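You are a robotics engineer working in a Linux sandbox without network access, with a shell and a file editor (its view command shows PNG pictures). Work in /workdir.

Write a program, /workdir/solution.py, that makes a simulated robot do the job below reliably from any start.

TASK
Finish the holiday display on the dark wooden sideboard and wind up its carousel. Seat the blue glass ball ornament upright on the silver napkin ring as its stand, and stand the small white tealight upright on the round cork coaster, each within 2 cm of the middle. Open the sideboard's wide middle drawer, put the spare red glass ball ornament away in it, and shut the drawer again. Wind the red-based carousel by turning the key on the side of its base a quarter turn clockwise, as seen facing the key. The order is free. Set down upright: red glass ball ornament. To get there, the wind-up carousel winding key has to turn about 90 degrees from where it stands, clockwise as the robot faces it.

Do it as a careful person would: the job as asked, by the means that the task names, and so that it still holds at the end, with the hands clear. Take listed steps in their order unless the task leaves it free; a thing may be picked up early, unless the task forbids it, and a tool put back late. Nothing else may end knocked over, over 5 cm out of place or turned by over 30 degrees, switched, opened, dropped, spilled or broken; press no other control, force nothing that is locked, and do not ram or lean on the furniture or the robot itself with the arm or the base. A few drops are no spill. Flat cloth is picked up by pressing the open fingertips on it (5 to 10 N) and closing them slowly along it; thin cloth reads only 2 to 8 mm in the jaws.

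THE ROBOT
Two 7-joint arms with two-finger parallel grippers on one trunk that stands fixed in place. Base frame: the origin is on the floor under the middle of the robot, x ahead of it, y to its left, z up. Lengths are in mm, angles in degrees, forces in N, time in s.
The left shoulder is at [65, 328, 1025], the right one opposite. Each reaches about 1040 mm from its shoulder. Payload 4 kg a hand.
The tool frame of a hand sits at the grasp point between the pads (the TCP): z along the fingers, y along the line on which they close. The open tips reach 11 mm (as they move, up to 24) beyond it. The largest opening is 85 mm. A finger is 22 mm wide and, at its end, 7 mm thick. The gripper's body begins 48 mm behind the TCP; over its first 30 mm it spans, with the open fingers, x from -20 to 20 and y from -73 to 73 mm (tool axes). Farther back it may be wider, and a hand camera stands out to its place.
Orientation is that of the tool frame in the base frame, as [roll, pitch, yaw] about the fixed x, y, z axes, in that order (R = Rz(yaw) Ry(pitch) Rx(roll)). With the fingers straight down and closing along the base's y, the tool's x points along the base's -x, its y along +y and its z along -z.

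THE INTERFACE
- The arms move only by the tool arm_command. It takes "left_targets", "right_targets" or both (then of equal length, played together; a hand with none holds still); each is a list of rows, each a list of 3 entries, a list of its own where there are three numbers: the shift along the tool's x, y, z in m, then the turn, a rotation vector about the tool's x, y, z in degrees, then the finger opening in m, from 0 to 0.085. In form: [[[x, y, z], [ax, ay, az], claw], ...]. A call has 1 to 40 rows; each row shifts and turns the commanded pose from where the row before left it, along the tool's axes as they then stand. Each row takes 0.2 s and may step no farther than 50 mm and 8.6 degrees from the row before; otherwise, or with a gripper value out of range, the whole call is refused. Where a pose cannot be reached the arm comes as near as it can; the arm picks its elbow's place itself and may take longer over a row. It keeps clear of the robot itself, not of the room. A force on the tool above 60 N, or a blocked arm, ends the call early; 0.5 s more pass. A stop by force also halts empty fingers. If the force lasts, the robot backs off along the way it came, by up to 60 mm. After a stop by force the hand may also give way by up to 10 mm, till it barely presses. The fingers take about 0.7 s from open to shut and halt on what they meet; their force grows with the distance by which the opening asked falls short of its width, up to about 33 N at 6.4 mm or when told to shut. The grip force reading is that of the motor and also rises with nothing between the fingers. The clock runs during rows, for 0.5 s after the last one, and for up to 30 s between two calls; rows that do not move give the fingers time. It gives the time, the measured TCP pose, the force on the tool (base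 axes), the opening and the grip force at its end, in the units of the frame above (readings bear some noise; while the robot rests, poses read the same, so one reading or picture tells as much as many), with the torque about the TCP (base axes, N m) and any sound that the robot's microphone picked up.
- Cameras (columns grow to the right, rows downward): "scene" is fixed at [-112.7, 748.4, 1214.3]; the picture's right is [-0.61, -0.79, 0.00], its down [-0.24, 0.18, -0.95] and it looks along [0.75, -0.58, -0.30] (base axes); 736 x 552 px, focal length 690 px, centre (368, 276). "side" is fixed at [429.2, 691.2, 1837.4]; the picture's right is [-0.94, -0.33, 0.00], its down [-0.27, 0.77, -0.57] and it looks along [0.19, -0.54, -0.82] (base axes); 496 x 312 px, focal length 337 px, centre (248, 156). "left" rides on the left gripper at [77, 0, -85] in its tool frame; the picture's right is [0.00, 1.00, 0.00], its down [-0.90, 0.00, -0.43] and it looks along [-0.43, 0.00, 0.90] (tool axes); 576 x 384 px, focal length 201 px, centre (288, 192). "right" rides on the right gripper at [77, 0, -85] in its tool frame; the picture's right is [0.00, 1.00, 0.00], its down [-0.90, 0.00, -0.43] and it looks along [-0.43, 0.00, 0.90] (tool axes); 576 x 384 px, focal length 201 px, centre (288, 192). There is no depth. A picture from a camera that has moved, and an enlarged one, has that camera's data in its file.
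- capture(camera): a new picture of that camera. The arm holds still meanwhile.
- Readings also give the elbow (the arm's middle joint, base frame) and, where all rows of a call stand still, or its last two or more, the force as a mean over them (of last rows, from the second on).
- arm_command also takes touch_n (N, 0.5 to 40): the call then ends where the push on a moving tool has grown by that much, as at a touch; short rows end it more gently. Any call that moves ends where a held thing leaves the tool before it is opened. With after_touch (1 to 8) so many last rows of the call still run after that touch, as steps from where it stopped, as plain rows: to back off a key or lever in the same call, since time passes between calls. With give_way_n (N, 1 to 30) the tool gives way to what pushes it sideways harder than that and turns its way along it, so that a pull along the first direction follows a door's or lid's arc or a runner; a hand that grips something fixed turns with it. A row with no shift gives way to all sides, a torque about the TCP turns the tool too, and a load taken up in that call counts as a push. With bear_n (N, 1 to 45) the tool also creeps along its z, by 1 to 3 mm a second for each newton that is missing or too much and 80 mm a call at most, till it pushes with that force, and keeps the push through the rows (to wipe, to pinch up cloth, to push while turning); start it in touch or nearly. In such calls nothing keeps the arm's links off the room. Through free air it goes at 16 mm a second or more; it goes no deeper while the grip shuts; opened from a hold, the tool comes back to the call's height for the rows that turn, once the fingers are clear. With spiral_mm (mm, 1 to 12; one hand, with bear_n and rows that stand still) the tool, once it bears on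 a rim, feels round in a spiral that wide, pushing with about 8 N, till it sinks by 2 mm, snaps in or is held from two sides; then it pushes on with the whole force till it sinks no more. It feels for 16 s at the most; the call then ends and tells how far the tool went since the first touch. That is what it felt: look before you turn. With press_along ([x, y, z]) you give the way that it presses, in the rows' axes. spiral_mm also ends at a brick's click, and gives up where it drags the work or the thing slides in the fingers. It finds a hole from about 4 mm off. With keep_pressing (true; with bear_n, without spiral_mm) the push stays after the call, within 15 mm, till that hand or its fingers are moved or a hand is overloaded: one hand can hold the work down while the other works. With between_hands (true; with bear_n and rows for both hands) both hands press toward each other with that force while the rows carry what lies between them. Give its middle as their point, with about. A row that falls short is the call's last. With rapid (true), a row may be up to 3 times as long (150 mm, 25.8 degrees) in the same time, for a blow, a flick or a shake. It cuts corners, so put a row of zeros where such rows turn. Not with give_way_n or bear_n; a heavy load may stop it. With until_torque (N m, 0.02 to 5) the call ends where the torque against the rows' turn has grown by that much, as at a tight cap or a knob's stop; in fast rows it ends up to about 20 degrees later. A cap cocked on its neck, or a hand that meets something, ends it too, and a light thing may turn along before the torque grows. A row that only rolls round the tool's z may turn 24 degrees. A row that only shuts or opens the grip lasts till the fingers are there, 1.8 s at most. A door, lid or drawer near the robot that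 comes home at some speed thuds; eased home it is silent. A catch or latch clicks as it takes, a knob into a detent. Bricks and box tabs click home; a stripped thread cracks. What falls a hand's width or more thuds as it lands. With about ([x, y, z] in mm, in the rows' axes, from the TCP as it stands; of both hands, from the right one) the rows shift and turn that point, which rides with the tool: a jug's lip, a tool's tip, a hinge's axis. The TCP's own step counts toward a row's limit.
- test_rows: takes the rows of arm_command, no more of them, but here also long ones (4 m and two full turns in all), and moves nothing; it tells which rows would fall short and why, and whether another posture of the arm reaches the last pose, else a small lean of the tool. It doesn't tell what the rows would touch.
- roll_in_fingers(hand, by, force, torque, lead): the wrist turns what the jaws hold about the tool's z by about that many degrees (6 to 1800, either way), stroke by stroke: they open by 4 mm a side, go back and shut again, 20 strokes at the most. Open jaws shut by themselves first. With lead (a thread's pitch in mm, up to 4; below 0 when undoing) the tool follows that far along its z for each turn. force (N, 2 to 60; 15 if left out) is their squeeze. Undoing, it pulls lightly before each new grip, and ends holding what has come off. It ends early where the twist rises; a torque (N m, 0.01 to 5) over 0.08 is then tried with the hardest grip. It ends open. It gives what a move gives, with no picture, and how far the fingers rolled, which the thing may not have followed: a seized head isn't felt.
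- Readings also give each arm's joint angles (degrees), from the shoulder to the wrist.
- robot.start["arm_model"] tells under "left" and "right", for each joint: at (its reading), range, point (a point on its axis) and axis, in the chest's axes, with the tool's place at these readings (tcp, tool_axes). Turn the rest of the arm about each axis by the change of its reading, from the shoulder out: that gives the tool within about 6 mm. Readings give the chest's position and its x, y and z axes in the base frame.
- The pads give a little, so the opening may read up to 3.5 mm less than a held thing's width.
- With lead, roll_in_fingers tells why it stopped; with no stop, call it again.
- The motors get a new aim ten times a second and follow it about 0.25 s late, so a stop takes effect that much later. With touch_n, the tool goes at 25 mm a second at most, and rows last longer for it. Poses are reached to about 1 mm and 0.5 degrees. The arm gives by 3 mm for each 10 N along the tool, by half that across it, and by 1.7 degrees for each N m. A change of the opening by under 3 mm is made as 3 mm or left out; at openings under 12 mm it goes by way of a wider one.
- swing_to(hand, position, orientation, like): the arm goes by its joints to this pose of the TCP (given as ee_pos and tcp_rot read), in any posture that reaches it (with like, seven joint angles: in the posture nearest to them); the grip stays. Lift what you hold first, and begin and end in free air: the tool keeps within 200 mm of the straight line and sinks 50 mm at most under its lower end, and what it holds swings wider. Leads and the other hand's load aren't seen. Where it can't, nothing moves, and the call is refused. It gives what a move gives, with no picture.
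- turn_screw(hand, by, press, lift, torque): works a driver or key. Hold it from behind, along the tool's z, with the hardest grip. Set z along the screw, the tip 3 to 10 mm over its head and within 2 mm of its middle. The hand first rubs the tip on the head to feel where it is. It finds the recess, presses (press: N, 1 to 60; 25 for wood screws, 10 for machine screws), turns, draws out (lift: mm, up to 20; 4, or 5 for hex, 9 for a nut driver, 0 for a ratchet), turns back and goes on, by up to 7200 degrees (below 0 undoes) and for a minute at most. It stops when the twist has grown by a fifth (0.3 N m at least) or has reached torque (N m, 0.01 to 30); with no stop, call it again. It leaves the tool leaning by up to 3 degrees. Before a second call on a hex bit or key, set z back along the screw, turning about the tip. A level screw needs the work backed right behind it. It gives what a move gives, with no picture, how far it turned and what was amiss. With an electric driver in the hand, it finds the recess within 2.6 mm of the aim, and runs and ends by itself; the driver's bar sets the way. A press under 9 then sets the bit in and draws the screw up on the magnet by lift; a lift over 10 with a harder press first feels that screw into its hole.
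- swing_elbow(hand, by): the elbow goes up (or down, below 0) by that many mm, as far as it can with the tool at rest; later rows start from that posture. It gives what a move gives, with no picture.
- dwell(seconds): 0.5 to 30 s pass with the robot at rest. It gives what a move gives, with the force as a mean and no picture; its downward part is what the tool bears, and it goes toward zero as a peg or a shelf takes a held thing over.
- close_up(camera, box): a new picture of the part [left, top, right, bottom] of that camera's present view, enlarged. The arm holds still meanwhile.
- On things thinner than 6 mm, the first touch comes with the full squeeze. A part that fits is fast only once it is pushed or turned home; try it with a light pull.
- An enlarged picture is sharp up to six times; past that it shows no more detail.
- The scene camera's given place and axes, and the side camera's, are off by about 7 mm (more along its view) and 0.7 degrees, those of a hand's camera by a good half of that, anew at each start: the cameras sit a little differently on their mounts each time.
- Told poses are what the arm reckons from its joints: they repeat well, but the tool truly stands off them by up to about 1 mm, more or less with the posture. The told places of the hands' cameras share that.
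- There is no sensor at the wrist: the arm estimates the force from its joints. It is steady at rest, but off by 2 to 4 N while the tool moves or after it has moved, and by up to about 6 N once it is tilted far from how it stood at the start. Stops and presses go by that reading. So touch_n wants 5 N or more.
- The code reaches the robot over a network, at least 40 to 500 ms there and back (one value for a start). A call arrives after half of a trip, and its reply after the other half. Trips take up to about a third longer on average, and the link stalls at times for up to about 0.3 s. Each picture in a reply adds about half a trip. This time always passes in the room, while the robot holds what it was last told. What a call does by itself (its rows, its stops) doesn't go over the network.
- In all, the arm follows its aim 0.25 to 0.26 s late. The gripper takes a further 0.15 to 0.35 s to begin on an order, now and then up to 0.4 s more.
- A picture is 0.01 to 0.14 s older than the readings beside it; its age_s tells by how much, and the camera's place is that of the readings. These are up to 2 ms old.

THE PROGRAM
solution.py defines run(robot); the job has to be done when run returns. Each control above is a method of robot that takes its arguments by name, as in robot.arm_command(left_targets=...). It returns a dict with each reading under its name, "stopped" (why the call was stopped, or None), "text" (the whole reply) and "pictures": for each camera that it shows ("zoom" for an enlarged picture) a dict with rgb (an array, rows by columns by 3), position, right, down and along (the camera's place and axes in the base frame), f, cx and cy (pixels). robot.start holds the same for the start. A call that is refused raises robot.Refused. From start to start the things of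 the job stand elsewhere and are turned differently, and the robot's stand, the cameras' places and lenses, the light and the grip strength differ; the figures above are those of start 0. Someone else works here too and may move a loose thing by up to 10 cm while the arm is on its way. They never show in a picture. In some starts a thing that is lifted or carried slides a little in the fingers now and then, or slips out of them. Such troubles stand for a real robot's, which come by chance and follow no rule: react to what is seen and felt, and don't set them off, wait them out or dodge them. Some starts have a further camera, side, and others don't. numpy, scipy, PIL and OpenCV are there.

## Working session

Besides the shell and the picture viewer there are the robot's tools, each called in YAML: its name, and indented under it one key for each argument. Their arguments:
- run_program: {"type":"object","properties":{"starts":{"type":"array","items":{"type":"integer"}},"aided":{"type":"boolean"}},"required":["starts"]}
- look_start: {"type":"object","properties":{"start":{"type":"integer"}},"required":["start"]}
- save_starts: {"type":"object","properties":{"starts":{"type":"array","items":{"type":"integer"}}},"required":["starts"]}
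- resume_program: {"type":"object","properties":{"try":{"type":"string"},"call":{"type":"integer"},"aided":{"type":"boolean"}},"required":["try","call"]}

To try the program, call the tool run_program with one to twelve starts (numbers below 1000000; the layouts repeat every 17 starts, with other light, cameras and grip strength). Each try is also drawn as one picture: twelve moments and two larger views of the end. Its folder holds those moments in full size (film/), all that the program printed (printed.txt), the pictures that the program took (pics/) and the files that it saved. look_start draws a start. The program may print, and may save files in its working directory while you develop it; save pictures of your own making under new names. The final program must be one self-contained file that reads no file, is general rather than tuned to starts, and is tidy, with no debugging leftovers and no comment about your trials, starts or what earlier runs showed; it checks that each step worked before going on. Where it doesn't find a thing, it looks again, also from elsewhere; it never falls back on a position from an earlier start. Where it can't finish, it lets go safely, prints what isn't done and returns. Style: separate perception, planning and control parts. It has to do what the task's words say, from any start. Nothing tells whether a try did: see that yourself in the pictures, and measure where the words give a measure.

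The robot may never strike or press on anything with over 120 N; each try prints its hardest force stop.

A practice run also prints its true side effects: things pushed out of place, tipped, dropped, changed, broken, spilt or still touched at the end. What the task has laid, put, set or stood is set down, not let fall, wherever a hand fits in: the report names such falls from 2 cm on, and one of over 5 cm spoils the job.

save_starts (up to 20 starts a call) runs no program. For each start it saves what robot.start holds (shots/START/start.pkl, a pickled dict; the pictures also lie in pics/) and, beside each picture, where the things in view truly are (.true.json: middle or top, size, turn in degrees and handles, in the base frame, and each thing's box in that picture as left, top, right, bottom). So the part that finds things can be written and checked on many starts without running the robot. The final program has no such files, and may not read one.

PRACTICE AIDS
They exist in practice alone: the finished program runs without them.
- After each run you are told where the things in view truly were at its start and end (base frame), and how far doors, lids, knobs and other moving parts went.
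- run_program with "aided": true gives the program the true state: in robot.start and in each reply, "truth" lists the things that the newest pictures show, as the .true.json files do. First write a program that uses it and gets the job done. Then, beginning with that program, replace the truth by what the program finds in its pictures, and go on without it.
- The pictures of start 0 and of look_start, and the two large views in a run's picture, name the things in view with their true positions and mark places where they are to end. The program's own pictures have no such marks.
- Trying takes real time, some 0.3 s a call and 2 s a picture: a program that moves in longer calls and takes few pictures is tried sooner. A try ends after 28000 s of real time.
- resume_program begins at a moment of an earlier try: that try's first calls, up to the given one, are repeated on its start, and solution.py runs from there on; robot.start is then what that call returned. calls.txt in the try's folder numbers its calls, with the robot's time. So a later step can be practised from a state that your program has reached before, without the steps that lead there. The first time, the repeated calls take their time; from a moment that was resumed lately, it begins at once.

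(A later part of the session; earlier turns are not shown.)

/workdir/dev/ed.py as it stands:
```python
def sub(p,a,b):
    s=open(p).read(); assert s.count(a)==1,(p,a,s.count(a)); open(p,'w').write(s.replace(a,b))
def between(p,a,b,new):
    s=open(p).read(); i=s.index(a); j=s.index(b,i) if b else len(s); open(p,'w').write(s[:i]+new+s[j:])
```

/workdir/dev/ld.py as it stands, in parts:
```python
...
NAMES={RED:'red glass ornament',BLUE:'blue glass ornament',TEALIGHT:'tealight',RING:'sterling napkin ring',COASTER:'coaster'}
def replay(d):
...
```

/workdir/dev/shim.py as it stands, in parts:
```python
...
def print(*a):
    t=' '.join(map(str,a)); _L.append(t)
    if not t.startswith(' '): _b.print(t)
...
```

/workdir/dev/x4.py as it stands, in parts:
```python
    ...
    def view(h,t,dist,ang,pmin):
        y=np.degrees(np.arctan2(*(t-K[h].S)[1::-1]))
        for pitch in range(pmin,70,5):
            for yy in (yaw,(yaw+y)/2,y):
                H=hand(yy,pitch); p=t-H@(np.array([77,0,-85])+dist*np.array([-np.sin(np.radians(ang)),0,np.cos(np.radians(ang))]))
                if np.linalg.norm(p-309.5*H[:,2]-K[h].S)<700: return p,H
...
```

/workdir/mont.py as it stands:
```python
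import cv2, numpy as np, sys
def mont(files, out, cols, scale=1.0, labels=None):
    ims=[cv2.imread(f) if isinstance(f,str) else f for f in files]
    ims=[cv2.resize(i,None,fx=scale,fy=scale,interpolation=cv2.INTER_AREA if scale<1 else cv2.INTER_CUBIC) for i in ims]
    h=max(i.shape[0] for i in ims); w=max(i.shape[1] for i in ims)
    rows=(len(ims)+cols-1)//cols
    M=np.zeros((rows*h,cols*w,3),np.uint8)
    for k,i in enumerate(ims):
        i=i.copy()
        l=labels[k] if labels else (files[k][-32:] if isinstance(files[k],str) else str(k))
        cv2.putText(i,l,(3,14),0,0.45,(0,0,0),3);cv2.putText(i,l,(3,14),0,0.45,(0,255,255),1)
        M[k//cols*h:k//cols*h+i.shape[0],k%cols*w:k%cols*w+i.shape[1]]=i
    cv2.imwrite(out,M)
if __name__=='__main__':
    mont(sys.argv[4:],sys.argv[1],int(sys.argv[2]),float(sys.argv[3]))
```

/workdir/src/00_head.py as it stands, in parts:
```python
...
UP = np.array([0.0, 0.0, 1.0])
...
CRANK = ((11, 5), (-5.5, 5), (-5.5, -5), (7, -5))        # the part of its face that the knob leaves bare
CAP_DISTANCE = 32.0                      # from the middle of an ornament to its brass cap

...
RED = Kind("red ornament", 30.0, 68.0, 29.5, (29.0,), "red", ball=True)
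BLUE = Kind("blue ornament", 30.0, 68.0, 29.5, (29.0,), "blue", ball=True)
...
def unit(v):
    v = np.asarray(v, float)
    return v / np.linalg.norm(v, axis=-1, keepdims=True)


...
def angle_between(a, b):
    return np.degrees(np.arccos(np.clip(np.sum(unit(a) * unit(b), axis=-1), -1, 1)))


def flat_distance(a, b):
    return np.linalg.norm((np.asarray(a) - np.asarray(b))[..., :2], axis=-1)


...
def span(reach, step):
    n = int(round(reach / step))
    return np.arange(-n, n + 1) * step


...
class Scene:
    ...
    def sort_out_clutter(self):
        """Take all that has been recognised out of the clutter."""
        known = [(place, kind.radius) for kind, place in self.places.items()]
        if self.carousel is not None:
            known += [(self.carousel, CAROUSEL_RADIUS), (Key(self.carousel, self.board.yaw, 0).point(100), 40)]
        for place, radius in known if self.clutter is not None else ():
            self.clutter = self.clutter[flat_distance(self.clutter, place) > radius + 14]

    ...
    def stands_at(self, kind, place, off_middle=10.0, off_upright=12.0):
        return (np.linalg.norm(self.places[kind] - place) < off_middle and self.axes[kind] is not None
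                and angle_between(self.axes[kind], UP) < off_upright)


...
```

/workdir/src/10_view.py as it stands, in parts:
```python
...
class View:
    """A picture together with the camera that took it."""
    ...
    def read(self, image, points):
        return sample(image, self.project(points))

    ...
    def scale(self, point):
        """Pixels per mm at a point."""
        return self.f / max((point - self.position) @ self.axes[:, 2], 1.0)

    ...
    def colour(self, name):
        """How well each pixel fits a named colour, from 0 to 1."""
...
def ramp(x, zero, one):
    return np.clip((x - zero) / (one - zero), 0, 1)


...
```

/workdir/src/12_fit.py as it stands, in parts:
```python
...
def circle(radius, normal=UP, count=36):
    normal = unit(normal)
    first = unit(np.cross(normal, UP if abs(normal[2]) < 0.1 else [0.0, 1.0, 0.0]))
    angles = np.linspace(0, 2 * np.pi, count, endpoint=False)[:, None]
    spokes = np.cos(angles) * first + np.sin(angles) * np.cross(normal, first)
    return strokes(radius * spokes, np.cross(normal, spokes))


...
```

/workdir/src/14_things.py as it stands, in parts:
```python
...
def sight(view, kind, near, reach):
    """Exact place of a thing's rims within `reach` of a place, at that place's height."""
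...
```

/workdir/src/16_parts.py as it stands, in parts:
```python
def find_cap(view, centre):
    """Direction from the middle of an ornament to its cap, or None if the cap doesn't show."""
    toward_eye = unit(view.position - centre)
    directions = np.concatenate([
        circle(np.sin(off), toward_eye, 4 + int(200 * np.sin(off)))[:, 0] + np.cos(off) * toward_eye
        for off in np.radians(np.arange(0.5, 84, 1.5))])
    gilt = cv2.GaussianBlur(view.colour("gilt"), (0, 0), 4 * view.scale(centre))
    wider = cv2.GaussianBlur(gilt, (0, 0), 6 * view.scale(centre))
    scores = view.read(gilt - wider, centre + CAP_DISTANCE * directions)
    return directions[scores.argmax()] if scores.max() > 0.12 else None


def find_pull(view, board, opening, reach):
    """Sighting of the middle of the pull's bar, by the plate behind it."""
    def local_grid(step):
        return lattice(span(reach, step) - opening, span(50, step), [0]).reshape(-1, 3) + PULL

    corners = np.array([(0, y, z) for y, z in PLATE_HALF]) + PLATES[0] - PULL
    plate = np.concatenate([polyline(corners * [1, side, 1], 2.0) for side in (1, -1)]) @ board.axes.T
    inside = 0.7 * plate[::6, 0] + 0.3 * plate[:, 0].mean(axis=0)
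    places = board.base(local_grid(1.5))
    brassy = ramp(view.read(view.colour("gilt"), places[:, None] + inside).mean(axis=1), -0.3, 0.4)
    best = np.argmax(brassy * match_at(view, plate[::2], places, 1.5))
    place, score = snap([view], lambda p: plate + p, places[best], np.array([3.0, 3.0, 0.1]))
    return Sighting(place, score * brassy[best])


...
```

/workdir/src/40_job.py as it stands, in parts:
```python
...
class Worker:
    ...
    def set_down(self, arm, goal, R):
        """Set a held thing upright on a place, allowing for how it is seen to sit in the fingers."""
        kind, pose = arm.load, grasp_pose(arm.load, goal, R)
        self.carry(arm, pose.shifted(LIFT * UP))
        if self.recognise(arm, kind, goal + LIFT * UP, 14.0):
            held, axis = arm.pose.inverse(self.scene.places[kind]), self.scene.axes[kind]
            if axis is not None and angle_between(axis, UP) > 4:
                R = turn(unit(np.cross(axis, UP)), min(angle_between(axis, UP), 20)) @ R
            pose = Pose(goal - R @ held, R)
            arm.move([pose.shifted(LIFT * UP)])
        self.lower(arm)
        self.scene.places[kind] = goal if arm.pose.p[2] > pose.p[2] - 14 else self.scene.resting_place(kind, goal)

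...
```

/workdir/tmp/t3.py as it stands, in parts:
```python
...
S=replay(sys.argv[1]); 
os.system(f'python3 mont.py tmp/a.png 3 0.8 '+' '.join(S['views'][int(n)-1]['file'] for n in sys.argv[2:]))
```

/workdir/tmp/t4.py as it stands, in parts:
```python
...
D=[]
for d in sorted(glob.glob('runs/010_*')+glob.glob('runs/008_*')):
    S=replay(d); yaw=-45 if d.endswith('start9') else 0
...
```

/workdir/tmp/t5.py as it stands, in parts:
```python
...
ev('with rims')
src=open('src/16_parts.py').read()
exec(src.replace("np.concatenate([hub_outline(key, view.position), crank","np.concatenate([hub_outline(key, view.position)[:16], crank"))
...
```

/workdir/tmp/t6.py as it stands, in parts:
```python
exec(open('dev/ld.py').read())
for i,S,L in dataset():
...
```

run_program:
  starts: [0,6,7]
  aided: true

```text
start 0: the program ran to its end; ended at 163 s after 111 calls; force stops 0; side effects: bauble tipped; picture: runs/011_start0/film.png
truly, at the start (base frame, mm): lowboy middle drawer middle [852.0, 375.0, 749.0], slid to 0.0 (shut 0.0, open 320.0); blue glass ornament middle [841.0, 90.0, 892.0], turned 180.0 degrees; sterling napkin ring middle [765.0, 81.0, 874.0], turned 177.0 degrees; tealight middle [771.0, 328.0, 868.0], turned 111.0 degrees; coaster middle [731.0, 190.0, 863.0], turned 180.0 degrees; red glass ornament middle [845.0, 207.0, 892.0], turned 175.0 degrees; wind-up carousel winding key middle [718.0, -133.0, 892.0], turned to 0.1 degrees (shut 0.0, open 360.0)
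truly, at the end (base frame, mm): lowboy middle drawer middle [852.0, 375.0, 749.0], slid to 0.0 (shut 0.0, open 320.0); blue glass ornament middle [841.0, 90.0, 892.0], turned 180.0 degrees; sterling napkin ring middle [765.0, 81.0, 874.0], turned 177.0 degrees; tealight middle [771.0, 328.0, 868.0], turned 111.0 degrees; coaster middle [731.0, 190.0, 863.0], turned 180.0 degrees; red glass ornament middle [840.0, 213.0, 887.0], turned 17.0 degrees; wind-up carousel winding key middle [718.0, -133.0, 892.0], turned to 0.1 degrees (shut 0.0, open 360.0); village school middle [991.0, 201.0, 916.0], turned -95.0 degrees; village inn middle [989.0, 376.0, 927.0], turned -86.0 degrees; village chapel middle [986.0, 32.0, 984.0], turned -100.0 degrees; village fir tree middle [766.0, 514.0, 905.0], turned 180.0 degrees; lowboy upper right drawer middle [854.0, -61.0, 750.0], slid to 0.0 (shut 0.0, open 320.0); village fir tree middle [871.0, 560.0, 915.0], turned 180.0 degrees; wind-up carousel middle [820.0, -120.0, 887.0], turned -90.0 degrees; village post office middle [987.0, 550.0, 919.0], turned -84.0 degrees; wind-up carousel platform middle [820.0, -120.0, 997.0], turned to -0.0 degrees (shut 0.0, open 360.0)
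truly, parts that move: lowboy middle drawer slides from 0 (shut) to 320 (open) mm: 0 at the start, 0 to 0 on the way, 0 at the end; wind-up carousel winding key turns from 0 (shut) to 360 (open) degrees: 0.1 at the start, 0.1 to 0.1 on the way, 0.1 at the end; wind-up carousel platform turns from 0 (shut) to 360 (open) degrees: -0 at the start, -0 to -0 on the way, -0 at the end; lowboy upper right drawer slides from 0 (shut) to 320 (open) mm: 0 at the start, 0 to 0 on the way, 0 at the end; dining room window sash slides from 0 (shut) to 400 (open) mm: 0 at the start, 0 to 0 on the way, 0 at the end
the left hand fell short of its aim
red ornament 33 {'name': 'red glass ornament', 'centre': [858.0, 208.0, 889.0], 'size': [60.0, 60.0, 65.0], 'yaw': 104.0, 'tilt': 73, 'foot_top_z': [847.0, 932.0]}
the left hand fell short of its aim
the left hand fell short of its aim
Traceback (most recent call last):
  File "solution.py", line 1534, in run
    finally: w.let_go(arm,kind)
             ~~~~~~~~^^^^^^^^^^
  File "solution.py", line 1415, in let_go
    arm.move([arm.pose.at_height(max(TOP + kind.level + HOVER + 10, arm.pose.p[2] + 20))])
    ~~~~~~~~^^^^^^^^^^^^^^^^^^^^^^^^^^^^^^^^^^^^^^^^^^^^^^^^^^^^^^^^^^^^^^^^^^^^^^^^^^^^^^
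  File "solution.py", line 1109, in move
    raise Failed(f"the {self.side} hand fell short of its aim")
<run_path>.Failed: the left hand fell short of its aim

During handling of the above exception, another exception occurred:

Traceback (most recent call last):
  File "solution.py", line 1595, in run
    try: _run(robot)
         ~~~~^^^^^^^
  File "solution.py", line 1539, in run
    print(f); w.survey([kind])
              ~~~~~~~~^^^^^^^^
  File "solution.py", line 1272, in survey
    raise Failed("not found: " + ", ".join(kind.name for kind in missing if kind in needed))
<run_path>.Failed: not found: red ornament

start 6: the program ran to its end; ended at 355 s after 229 calls; force stops 0; side effects: bauble tipped; spare ornament tipped; picture: runs/011_start6/film.png
truly, at the start (base frame, mm): lowboy middle drawer middle [802.0, 325.0, 749.0], slid to 0.0 (shut 0.0, open 320.0); blue glass ornament middle [845.0, 70.0, 892.0], turned 65.0 degrees; sterling napkin ring middle [732.0, 0.0, 874.0], turned -180.0 degrees; tealight middle [741.0, 219.0, 868.0], turned 59.0 degrees; coaster middle [687.0, 113.0, 863.0], turned -90.0 degrees; red glass ornament middle [847.0, 305.0, 892.0], turned -9.0 degrees; wind-up carousel winding key middle [668.0, -183.0, 892.0], turned to 0.1 degrees (shut 0.0, open 360.0)
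truly, at the end (base frame, mm): lowboy middle drawer middle [802.0, 325.0, 749.0], slid to 0.0 (shut 0.0, open 320.0); blue glass ornament middle [859.0, 76.0, 887.0], turned 66.0 degrees; sterling napkin ring middle [732.0, 0.0, 874.0], turned -180.0 degrees; tealight middle [741.0, 219.0, 868.0], turned 59.0 degrees; coaster middle [687.0, 113.0, 863.0], turned -90.0 degrees; red glass ornament middle [816.0, 302.0, 887.0], turned -168.0 degrees; wind-up carousel winding key middle [668.0, -183.0, 892.0], turned to 0.1 degrees (shut 0.0, open 360.0); village school middle [980.0, 127.0, 916.0], turned -95.0 degrees; village chapel middle [975.0, -42.0, 984.0], turned -100.0 degrees; lowboy upper right drawer middle [804.0, -111.0, 750.0], slid to 0.0 (shut 0.0, open 320.0); village inn middle [978.0, 302.0, 927.0], turned -86.0 degrees; wind-up carousel middle [770.0, -170.0, 887.0], turned -90.0 degrees; wind-up carousel platform middle [770.0, -170.0, 997.0], turned to -0.0 degrees (shut 0.0, open 360.0); village boathouse middle [979.0, -217.0, 914.0], turned -91.0 degrees; village fir tree middle [755.0, 440.0, 905.0], turned 180.0 degrees; lowboy lower right drawer middle [803.0, -111.0, 588.0], slid to 0.0 (shut 0.0, open 320.0)
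truly, parts that move: lowboy middle drawer slides from 0 (shut) to 320 (open) mm: 0 at the start, 0 to 0 on the way, 0 at the end; wind-up carousel winding key turns from 0 (shut) to 360 (open) degrees: 0.1 at the start, 0.1 to 0.1 on the way, 0.1 at the end; wind-up carousel platform turns from 0 (shut) to 360 (open) degrees: -0 at the start, -0 to -0 on the way, -0 at the end; dining room window sash slides from 0 (shut) to 400 (open) mm: 0 at the start, 0 to 0 on the way, 0 at the end; lowboy upper right drawer slides from 0 (shut) to 320 (open) mm: 0 at the start, 0 to 0 on the way, 0 at the end; lowboy lower right drawer slides from 0 (shut) to 320 (open) mm: 0 at the start, 0 to 0 on the way, 0 at the end
red ornament 35 {'name': 'red glass ornament', 'centre': [850.0, 303.0, 892.0], 'size': [60.0, 60.0, 65.0], 'yaw': -5.0, 'tilt': 38, 'foot_top_z': [845.0, 939.0]}
the left hand fell short of its aim
red ornament 35 {'name': 'red glass ornament', 'centre': [857.0, 311.0, 886.0], 'size': [60.0, 60.0, 65.0], 'yaw': -167.0, 'tilt': 111, 'foot_top_z': [837.0, 936.0]}
red ornament 36 {'name': 'red glass ornament', 'centre': [838.0, 303.0, 887.0], 'size': [60.0, 60.0, 65.0], 'yaw': -165.0, 'tilt': 111, 'foot_top_z': [839.0, 935.0]}
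the left hand fell short of its aim
blue ornament 29 {'name': 'blue glass ornament', 'centre': [851.0, 67.0, 892.0], 'size': [60.0, 60.0, 65.0], 'yaw': 68.0, 'tilt': 37, 'foot_top_z': [844.0, 941.0]}
the left hand fell short of its aim
the left hand fell short of its aim
Traceback (most recent call last):
  File "solution.py", line 1534, in run
    finally: w.let_go(arm,kind)
             ~~~~~~~~^^^^^^^^^^
  File "solution.py", line 1415, in let_go
    arm.move([arm.pose.at_height(max(TOP + kind.level + HOVER + 10, arm.pose.p[2] + 20))])
    ~~~~~~~~^^^^^^^^^^^^^^^^^^^^^^^^^^^^^^^^^^^^^^^^^^^^^^^^^^^^^^^^^^^^^^^^^^^^^^^^^^^^^^
  File "solution.py", line 1109, in move
    raise Failed(f"the {self.side} hand fell short of its aim")
<run_path>.Failed: the left hand fell short of its aim

During handling of the above exception, another exception occurred:

Traceback (most recent call last):
  File "solution.py", line 1595, in run
    try: _run(robot)
         ~~~~^^^^^^^
  File "solution.py", line 1539, in run
    print(f); w.survey([kind])
              ~~~~~~~~^^^^^^^^
  File "solution.py", line 1272, in survey
    raise Failed("not found: " + ", ".join(kind.name for kind in missing if kind in needed))
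<run_path>.Failed: not found: blue ornament

start 7: the program ran to its end; ended at 506 s after 282 calls; force stops 0; side effects: bauble tipped; spare ornament tipped; picture: runs/011_start7/film.png
truly, at the start (base frame, mm): lowboy middle drawer middle [902.0, 275.0, 749.0], slid to 0.0 (shut 0.0, open 320.0); blue glass ornament middle [885.0, -30.0, 892.0], turned -142.0 degrees; sterling napkin ring middle [802.0, -66.0, 874.0], turned -15.0 degrees; tealight middle [887.0, 142.0, 868.0], turned 91.0 degrees; coaster middle [795.0, 90.0, 863.0], turned 180.0 degrees; red glass ornament middle [844.0, 327.0, 892.0], turned -122.0 degrees; wind-up carousel winding key middle [768.0, -233.0, 892.0], turned to 0.1 degrees (shut 0.0, open 360.0)
truly, at the end (base frame, mm): lowboy middle drawer middle [902.0, 275.0, 749.0], slid to 0.0 (shut 0.0, open 320.0); blue glass ornament middle [889.0, -34.0, 886.0], turned -70.0 degrees; sterling napkin ring middle [802.0, -66.0, 874.0], turned -15.0 degrees; tealight middle [887.0, 142.0, 868.0], turned 91.0 degrees; coaster middle [795.0, 90.0, 863.0], turned 180.0 degrees; red glass ornament middle [834.0, 308.0, 887.0], turned 15.0 degrees; wind-up carousel winding key middle [768.0, -233.0, 892.0], turned to 0.1 degrees (shut 0.0, open 360.0); village fir tree middle [830.0, 414.0, 905.0], turned 180.0 degrees; village inn middle [1053.0, 276.0, 927.0], turned -86.0 degrees; village fir tree middle [935.0, 460.0, 915.0], turned 180.0 degrees; village school middle [1055.0, 101.0, 916.0], turned -95.0 degrees; village fir tree middle [841.0, 514.0, 895.0], turned 180.0 degrees
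truly, parts that move: lowboy middle drawer slides from 0 (shut) to 320 (open) mm: 0 at the start, 0 to 0 on the way, 0 at the end; wind-up carousel winding key turns from 0 (shut) to 360 (open) degrees: 0.1 at the start, 0.1 to 0.1 on the way, 0.1 at the end; wind-up carousel platform turns from 0 (shut) to 360 (open) degrees: -0 at the start, -0 to -0 on the way, -0 at the end; lowboy upper right drawer slides from 0 (shut) to 320 (open) mm: 0 at the start, 0 to 0 on the way, 0 at the end; lowboy lower right drawer slides from 0 (shut) to 320 (open) mm: 0 at the start, 0 to 0 on the way, 0 at the end
the left hand fell short of its aim
red ornament 28 {'name': 'red glass ornament', 'centre': [848.0, 328.0, 890.0], 'size': [60.0, 60.0, 65.0], 'yaw': -156.0, 'tilt': 73, 'foot_top_z': [851.0, 928.0]}
the left hand fell short of its aim
the left hand fell short of its aim
red ornament 29 {'name': 'red glass ornament', 'centre': [834.0, 308.0, 887.0], 'size': [60.0, 60.0, 65.0], 'yaw': 15.0, 'tilt': 135, 'foot_top_z': [839.0, 934.0]}
the left hand fell short of its aim
the left hand fell short of its aim
the left hand fell short of its aim
the left hand fell short of its aim
the left hand fell short of its aim
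```

```bash
cd /workdir && grep -B7 "fell short of its aim$" runs/011_start0/log.txt | head -40 | cut -c1-170; grep -h "sight \(red\|blue\)" runs/011_*/log.txt | grep -v "tilt [0-9] " | awk '{print}' | sed 's/.*sight \([a-z]*\).* s\([-0-9.]*\) err\(.*\) tilt \([0-9]*\).*/\1 \2 \4 \3/' | sort -k2 -n | head -60 | column -c 200; tail -60 runs/011_start0/log.txt | grep sight | head
```

```text
  43 l arm_c rows 1  p[845.6 206.4 887.4] q[ -2  54  -2  82  71 -26 -50] F[0.7 1.3 2. ] g58.9/18.0  
  44 l arm_c rows 1  p[845.5 206.2 901.7] q[ -2  52  -3  82  74 -25 -54] F[ 0.1  0.6 -1.1] g58.9/17.9  
  47 l arm_c rows 9  p[845.3 206.1 902.2] q[   4   76   33    2  133  -88 -135] F[-0.8  0.8  1. ] g58.9/18.3  
  51 l arm_c rows 14 {'touch_n': 5} p[845.2 206.4 888.1] q[   6   73   33   12  133  -83 -130] F[-0.5  1.4  1.1] g58.9/18.4 stopped in row 14 (left hand): the force on th
  52 l arm_c rows 4 {'touch_n': 5} p[845.  206.5 888.1] q[   6   73   33   12  133  -83 -130] F[0.8 1.  1.6] g58.9/18.2 stopped in row 4 (left hand): the force on the too
  54 l arm_c rows 1  p[845.  206.7 887.8] q[   6   73   33   13  133  -83 -130] F[0.6 1.6 0.5] g77.5/0.1  
  56 l arm_c rows 6  p[842.7 206.2 917.5] q[   4   74   38    2  128  -90 -135] F[1.3 1.8 0.1] g77.5/0.1  
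the left hand fell short of its aim
--
  117 l arm_c rows 1  p[855.2 211.4 888.6] q[ -3  54  -2  80  74 -26 -53] F[0.2 1.  0. ] g56.8/13.1  
  118 l arm_c rows 1  p[855.2 211.1 901.9] q[ -3  53  -3  80  77 -25 -56] F[ 0.6 -0.8  0.2] g56.8/12.9  
  121 l arm_c rows 9  p[854.  211.3 901.9] q[   8   75   46    2  129  -87 -163] F[1.4 1.3 0.8] g56.8/13.1  
  124 l arm_c rows 14 {'touch_n': 5} p[854.3 211.6 888.7] q[  10   74   46   11  130  -83 -159] F[ 0.6 -0.7  1.2] g56.8/12.6 stopped in row 14 (left hand): the force on t
  126 l arm_c rows 5 {'touch_n': 5} p[854.4 211.6 888.7] q[  11   73   46   14  130  -82 -158] F[ 0.9 -0.2  1.1] g56.8/13.0 stopped in row 5 (left hand): the force on the
  127 l arm_c rows 1  p[854.4 211.6 888.6] q[  11   73   46   14  130  -82 -158] F[ 0.8 -0.3  0.5] g77.5/0.1  
  129 l arm_c rows 6  p[852.6 212.  917.9] q[   8   74   51    2  125  -88 -163] F[0.6 1.3 0.2] g77.5/0.0  
the left hand fell short of its aim
--
  152 l arm_c rows 1  p[861.8 221.3 888.4] q[ -4  55  -4  78  79 -25 -57] F[0.4 2.  3. ] g56.8/13.1  
  152 l arm_c rows 1  p[860.8 221.3 900.8] q[ -4  54  -4  78  82 -25 -60] F[0.6 0.4 0.5] g56.8/12.1  
  156 l arm_c rows 10  p[860.9 221.6 902.3] q[  11   73   52   10  129  -83 -176] F[ 1.7  1.7 -1.3] g56.8/12.2  
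  158 l arm_c rows 14 {'touch_n': 5} p[861.1 220.1 894.3] q[  13   72   52   14  129  -80 -174] F[1.2 1.3 0.7] g56.8/13.1 stopped in row 9 (left hand): the force on the t
  160 l arm_c rows 9 {'touch_n': 5} p[861.1 221.2 894.6] q[  13   73   52   13  129  -81 -174] F[1.3 1.2 0.2] g56.8/13.0 stopped in row 6 (left hand): the force on the to
  161 l arm_c rows 1  p[861.1 221.2 894.5] q[  13   73   52   13  129  -81 -174] F[ 1.4  1.  -0.6] g77.2/0.0  
  163 l arm_c rows 6  p[859.7 221.5 912.1] q[  13   74   84    9   97  -87 -176] F[-0.3  1.6 -0.1] g77.5/0.0  
the left hand fell short of its aim
--
    finally: w.let_go(arm,kind)
             ~~~~~~~~^^^^^^^^^^
  File "solution.py", line 1415, in let_go
    arm.move([arm.pose.at_height(max(TOP + kind.level + HOVER + 10, arm.pose.p[2] + 20))])
    ~~~~~~~~^^^^^^^^^^^^^^^^^^^^^^^^^^^^^^^^^^^^^^^^^^^^^^^^^^^^^^^^^^^^^^^^^^^^^^^^^^^^^^
  File "solution.py", line 1109, in move
    raise Failed(f"the {self.side} hand fell short of its aim")
<run_path>.Failed: the left hand fell short of its aim
   #34 sight red ornament [861.4 220.5 889.5] s0.73 err[-3.6  3.5] tilt 111 foot 835.0
   #35 sight blue ornament [841.9  90.1 889.5] s0.79 err[0.9 0.1] tilt 0 foot 860.0
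   #36 sight coaster [731.5 190.  866. ] s0.71 err[0.5 0. ] tilt 0 foot 860.0
   #37 sight napkin ring [765.7  81.2 888. ] s0.56 err[0.7 0.2] tilt 0 foot 860.0
   #38 sight tealight [771.9 328.1 875. ] s0.66 err[0.9 0.1] tilt 0 foot 860.0
   #39 sight red ornament [862.1 220.8 889.5] s0.70 err[-2.9  3.8] tilt 111 foot 835.0
   #40 sight red ornament [862.  220.7 889.5] s0.68 err[-3.   3.7] tilt 111 foot 835.0
   #41 sight red ornament [861.5 220.8 889.5] s0.70 err[-3.5  3.8] tilt 111 foot 835.0
   #42 sight red ornament [861.6 220.9 889.5] s0.72 err[-3.4  3.9] tilt 111 foot 835.0bash: column: command not found
```

```bash
cd /workdir && grep -A8 "163 l arm_c" runs/011_start0/log.txt | cut -c1-170;  grep -h "sight \(red\|blue\)" runs/011_*/log.txt | grep -v "tilt [0-9] " | sed 's/.*sight \([a-z]*\).* s\([-0-9.]*\) err\(.*\) tilt \([0-9]*\).*/\1 \2 \4/' | sort -k2 -n | head -12 | tr '\n' ';'
cat > tmp/t7.py <<'E'
exec(open('dev/ld.py').read())
D=[]
for d in sorted(glob.glob('runs/011_*')+glob.glob('runs/010_*')):
    S=replay(d)
    for e in S['views']:
        if 'recognise' not in e['by'] or e['args'][1]!=70: continue
        for k in (RED,BLUE):
            t=e['truth'].get(NAMES[k])
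            if t and flat_distance(t['centre'],e['args'][0])<15:
                if d.startswith('runs/010') and t['tilt']<6 and e['n']%3: continue
                r=sight(e['view'],k,e['args'][0],10); e['view']._edges={}
                if r.score>.4: D.append(dict(file=e['file'],view=e['view'].__dict__,kind=k.name,place=r.place,tilt=t['tilt'],centre=t['centre'],dist=np.linalg.norm(e['view'].position-r.place)))
pickle.dump(D,open('tmp/balls.pkl','wb')); print(len(D))
import collections; print(collections.Counter((x['kind'],x['tilt']) for x in D))
ims=[];seen=set()
for x in D:
    key=(x['kind'],x['tilt']//5,x['file'][:16],x['dist']>300,x['dist']>170)
    if x['tilt']>50 and key not in seen and x['dist']>170:
        seen.add(key); im=x['view']['rgb'][72:312,168:408,::-1].copy(); cv2.putText(im,str(x['tilt']),(2,14),0,.5,(0,255,255)); ims.append(im)
ims+= [ims[0]*0]*(-len(ims)%6); cv2.imwrite('tmp/a.png',np.vstack([np.hstack(ims[i:i+6]) for i in range(0,len(ims),6)]))
E
python3 tmp/t7.py
```

```text
  163 l arm_c rows 6  p[859.7 221.5 912.1] q[  13   74   84    9   97  -87 -176] F[-0.3  1.6 -0.1] g77.5/0.0  
the left hand fell short of its aim
Traceback (most recent call last):
  File "solution.py", line 1534, in run
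    finally: w.let_go(arm,kind)
             ~~~~~~~~^^^^^^^^^^
  File "solution.py", line 1415, in let_go
    arm.move([arm.pose.at_height(max(TOP + kind.level + HOVER + 10, arm.pose.p[2] + 20))])
    ~~~~~~~~^^^^^^^^^^^^^^^^^^^^^^^^^^^^^^^^^^^^^^^^^^^^^^^^^^^^^^^^^^^^^^^^^^^^^^^^^^^^^^
red 0.10 111;red 0.21 111;red 0.25 111;red 0.27 111;blue 0.64 37;blue 0.64 73;blue 0.65 37;blue 0.66 73;red 0.66 38;red 0.68 111;red 0.68 111;red 0.68 73;200
Counter({('blue ornament', 0): 54, ('red ornament', 0): 38, ('red ornament', 111): 29, ('red ornament', 73): 17, ('red ornament', 38): 12, ('blue ornament', 37): 11, ('red ornament', 37): 10, ('blue ornament', 73): 9, ('blue ornament', 1): 7, ('red ornament', 135): 7, ('blue ornament', 2): 2, ('red ornament', 1): 1, ('blue ornament', 5): 1, ('blue ornament', 3): 1, ('red ornament', 8): 1})
```

View /workdir/tmp/a.png

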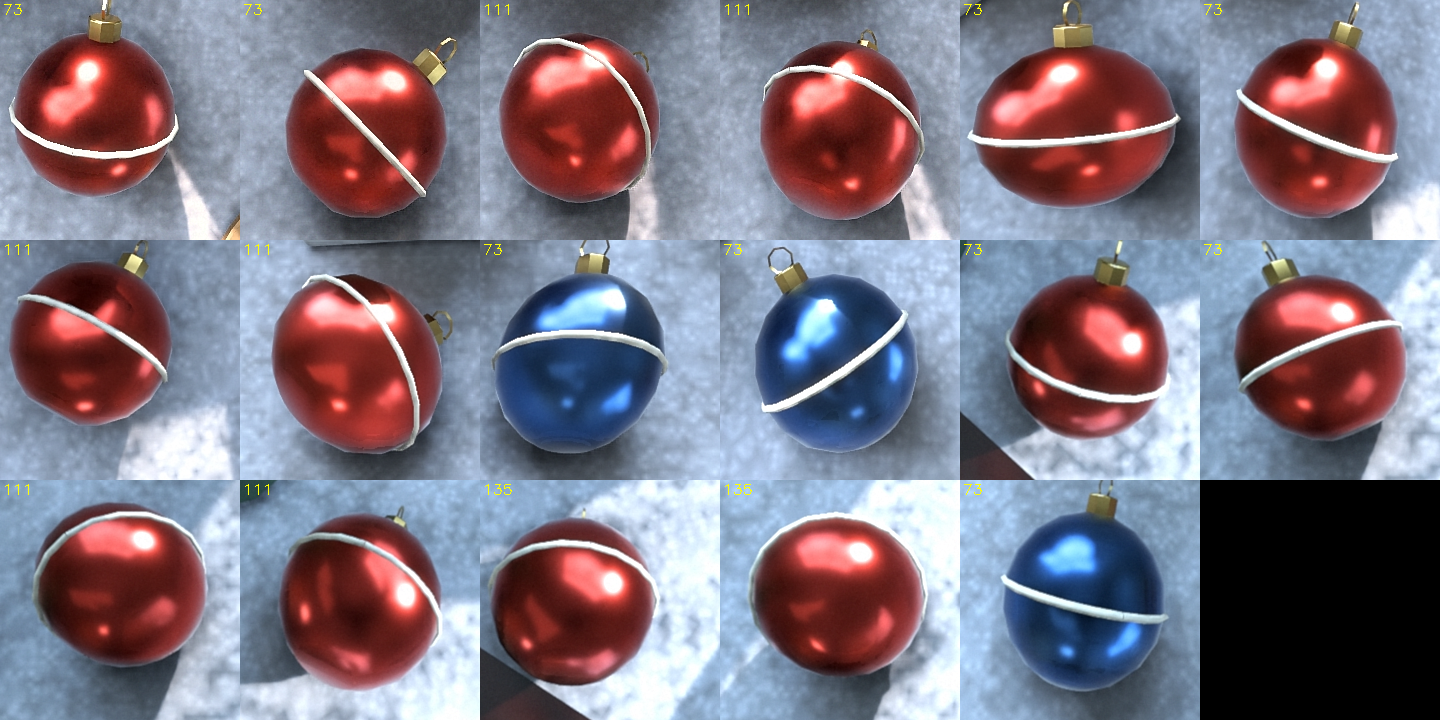

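```bash
cd /workdir && python3 - <<'E'
exec(open('dev/ed.py').read())
between('src/16_parts.py','def find_cap','def find_pull','''def find_axis(view, centre):
    """Direction from the middle of an ornament to its cap, by that cap and the white band round its waist."""
    def standing_out(image, size):
        near = cv2.GaussianBlur(image, (0, 0), size * view.scale(centre))
        return (near - cv2.GaussianBlur(near, (0, 0), 2 * size * view.scale(centre))) * (1 - view.hidden)

    toward_eye = unit(view.position - centre)
    axes = np.concatenate([circle(np.sin(off), toward_eye, 4 + int(180 * np.sin(off)))[:, 0] + np.cos(off) * toward_eye
                           for off in np.radians(np.arange(1, 180, 2))])
    across = unit(np.cross(axes, toward_eye))[:, None]
    around = np.radians(span(72, 6))[:, None]
    waists = centre + BAND_RADIUS * (np.cos(around) * np.cross(across, axes[:, None]) + np.sin(around) * across)
    white = ramp(standing_out(view.rgb.min(axis=2).astype(np.float32) / 255, 0.7), -0.05, 0.2)
    caps = view.read(standing_out(view.colour("gilt"), 3.5), centre + CAP_DISTANCE * axes) - 0.1
    return axes[np.argmax(view.read(white, waists).mean(axis=1) + 2 * caps * ramp(axes @ toward_eye, -0.4, 0.0))]


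''')
sub('src/00_head.py','CAP_DISTANCE = 32.0                      # from the middle of an ornament to its brass cap','CAP_DISTANCE, BAND_RADIUS = 34.0, 30.0   # from the middle of an ornament to its brass cap and white band')
sub('src/40_job.py','find_cap','find_axis'); sub('dev/shim.py','find_cap','find_axis')
sub('src/00_head.py',' and self.axes[kind] is not None','')
sub('src/40_job.py','axis is not None and ','')
E
cat > tmp/t8.py <<'E'
exec(open('dev/ld.py').read())
D=pickle.load(open('tmp/balls.pkl','rb'))
for CAP_DISTANCE,BAND_RADIUS in ((32,30),(34,30),(36,30),(34,29.3),(34,30.7)):
    R=[];t0=time.time()
    for x in D:
        v=View.__new__(View); v.__dict__=x['view']; a=find_axis(v,x['place']); R.append((x['tilt'],x['dist'],angle_between(a,UP)-x['tilt']))
    R=np.array(R); print(CAP_DISTANCE,BAND_RADIUS,(time.time()-t0)/len(D))
    for lo,hi in ((0,10),(30,40),(70,75),(100,120),(130,140)):
        print('  ',lo,*[(lambda e:f'{e.min():.0f}..{e.max():.0f} ({e.mean():.1f})' if len(e) else '-')(R[(R[:,0]>=lo)&(R[:,0]<=hi)&(R[:,1]>a)&(R[:,1]<=b),2]) for a,b in ((0,135),(135,300),(300,900))],sep=' | ')
E
python3 tmp/t8.py
```

```text
32 30 0.04474685788154602
   | 0 | -0..4 (1.9) | 0..4 (2.0) | -3..5 (1.9)
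   | 30 | -2..4 (2.0) | 0..3 (1.4) | -1..2 (0.7)
   | 70 | 1..3 (1.7) | -0..3 (1.0) | -0..2 (0.7)
   | 100 | -1..2 (0.8) | -1..1 (0.7) | -1..3 (1.1)
   | 130 | - | 0..0 (0.3) | 1..6 (4.2)
34 30 0.04572740912437439
   | 0 | -1..5 (1.9) | 0..4 (2.1) | -3..5 (2.0)
   | 30 | -2..4 (1.7) | -2..3 (0.9) | -1..2 (0.4)
   | 70 | 1..3 (1.7) | -0..3 (1.1) | -0..2 (1.1)
   | 100 | -1..2 (0.8) | -1..1 (0.7) | -1..3 (1.1)
   | 130 | - | 0..0 (0.3) | 1..6 (4.2)
36 30 0.04575915455818176
   | 0 | -1..6 (1.9) | 0..5 (2.5) | -3..179 (39.6)
   | 30 | -2..4 (1.7) | -2..2 (0.1) | -1..2 (0.4)
   | 70 | 1..3 (1.7) | -0..3 (1.1) | -0..2 (1.1)
   | 100 | -1..2 (0.8) | -1..1 (0.7) | -1..3 (1.1)
   | 130 | - | 0..0 (0.3) | 1..6 (4.2)
34 29.3 0.04700268864631653
   | 0 | -1..4 (1.9) | 0..4 (1.9) | -1..8 (2.6)
   | 30 | -4..2 (-0.3) | -4..1 (-1.3) | -1..1 (0.0)
   | 70 | 1..3 (1.7) | -1..3 (0.6) | -0..2 (1.1)
   | 100 | 1..4 (2.4) | -1..3 (2.2) | 1..4 (2.6)
   | 130 | - | 2..2 (2.3) | 5..13 (11.4)
34 30.7 0.046401526927947995
   | 0 | -0..5 (1.8) | 0..3 (1.9) | -4..178 (32.0)
   | 30 | 0..5 (3.4) | 2..5 (2.9) | 0..3 (1.4)
   | 70 | 1..3 (1.8) | 0..3 (1.8) | -1..-0 (-0.3)
   | 100 | -1..-0 (-0.7) | -2..-0 (-1.0) | -3..0 (-1.0)
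   | 130 | - | -2..-2 (-1.7) | -3..-1 (-1.8)
```

```bash
cd /workdir && cat > tmp/t9.py <<'E'
exec(open('dev/ld.py').read())
D=pickle.load(open('tmp/balls.pkl','rb'))
CAP_DISTANCE=33
def so(view,centre,image,size):
    near = cv2.GaussianBlur(image, (0, 0), size * view.scale(centre))
    return (near - cv2.GaussianBlur(near, (0, 0), 2 * size * view.scale(centre))) * (1 - view.hidden)
R=[]
for x in D:
    v=View.__new__(View); v.__dict__=x['view']; a=find_axis(v,x['place']); te=unit(v.position-x['place'])
    g=so(v,x['place'],v.colour('gilt'),3.5)
    R.append((a@te,v.read(g,x['place']+33*a),v.read(g,x['place']-33*a),angle_between(a,UP)-x['tilt']))
R=np.array(R); np.set_printoptions(precision=2)
vis=np.where(R[:,0]>-.2)[0]; o=vis[np.argsort(R[vis,1])]; print(R[o[:12],1],R[o[::20],1]); print(np.sort(R[R[:,0]<.4,2])[-8:])
ims=[]
for i in o[:12:2]:
    v=View.__new__(View); v.__dict__=D[i]['view']
    ims.append(np.vstack([v.rgb[72:312,168:408,::-1],np.dstack([v.colour('gilt')[72:312,168:408]*255]*3).astype(np.uint8)]))
cv2.imwrite('tmp/a.png',np.hstack(ims))
E
python3 tmp/t9.py
```

```text
[0.14 0.14 0.14 0.14 0.14 0.15 0.15 0.15 0.17 0.18 0.2  0.21] [0.14 0.3  0.37 0.41 0.45 0.46 0.49 0.5  0.52]
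[0. 0. 0. 0. 0. 0. 0. 0.]
```

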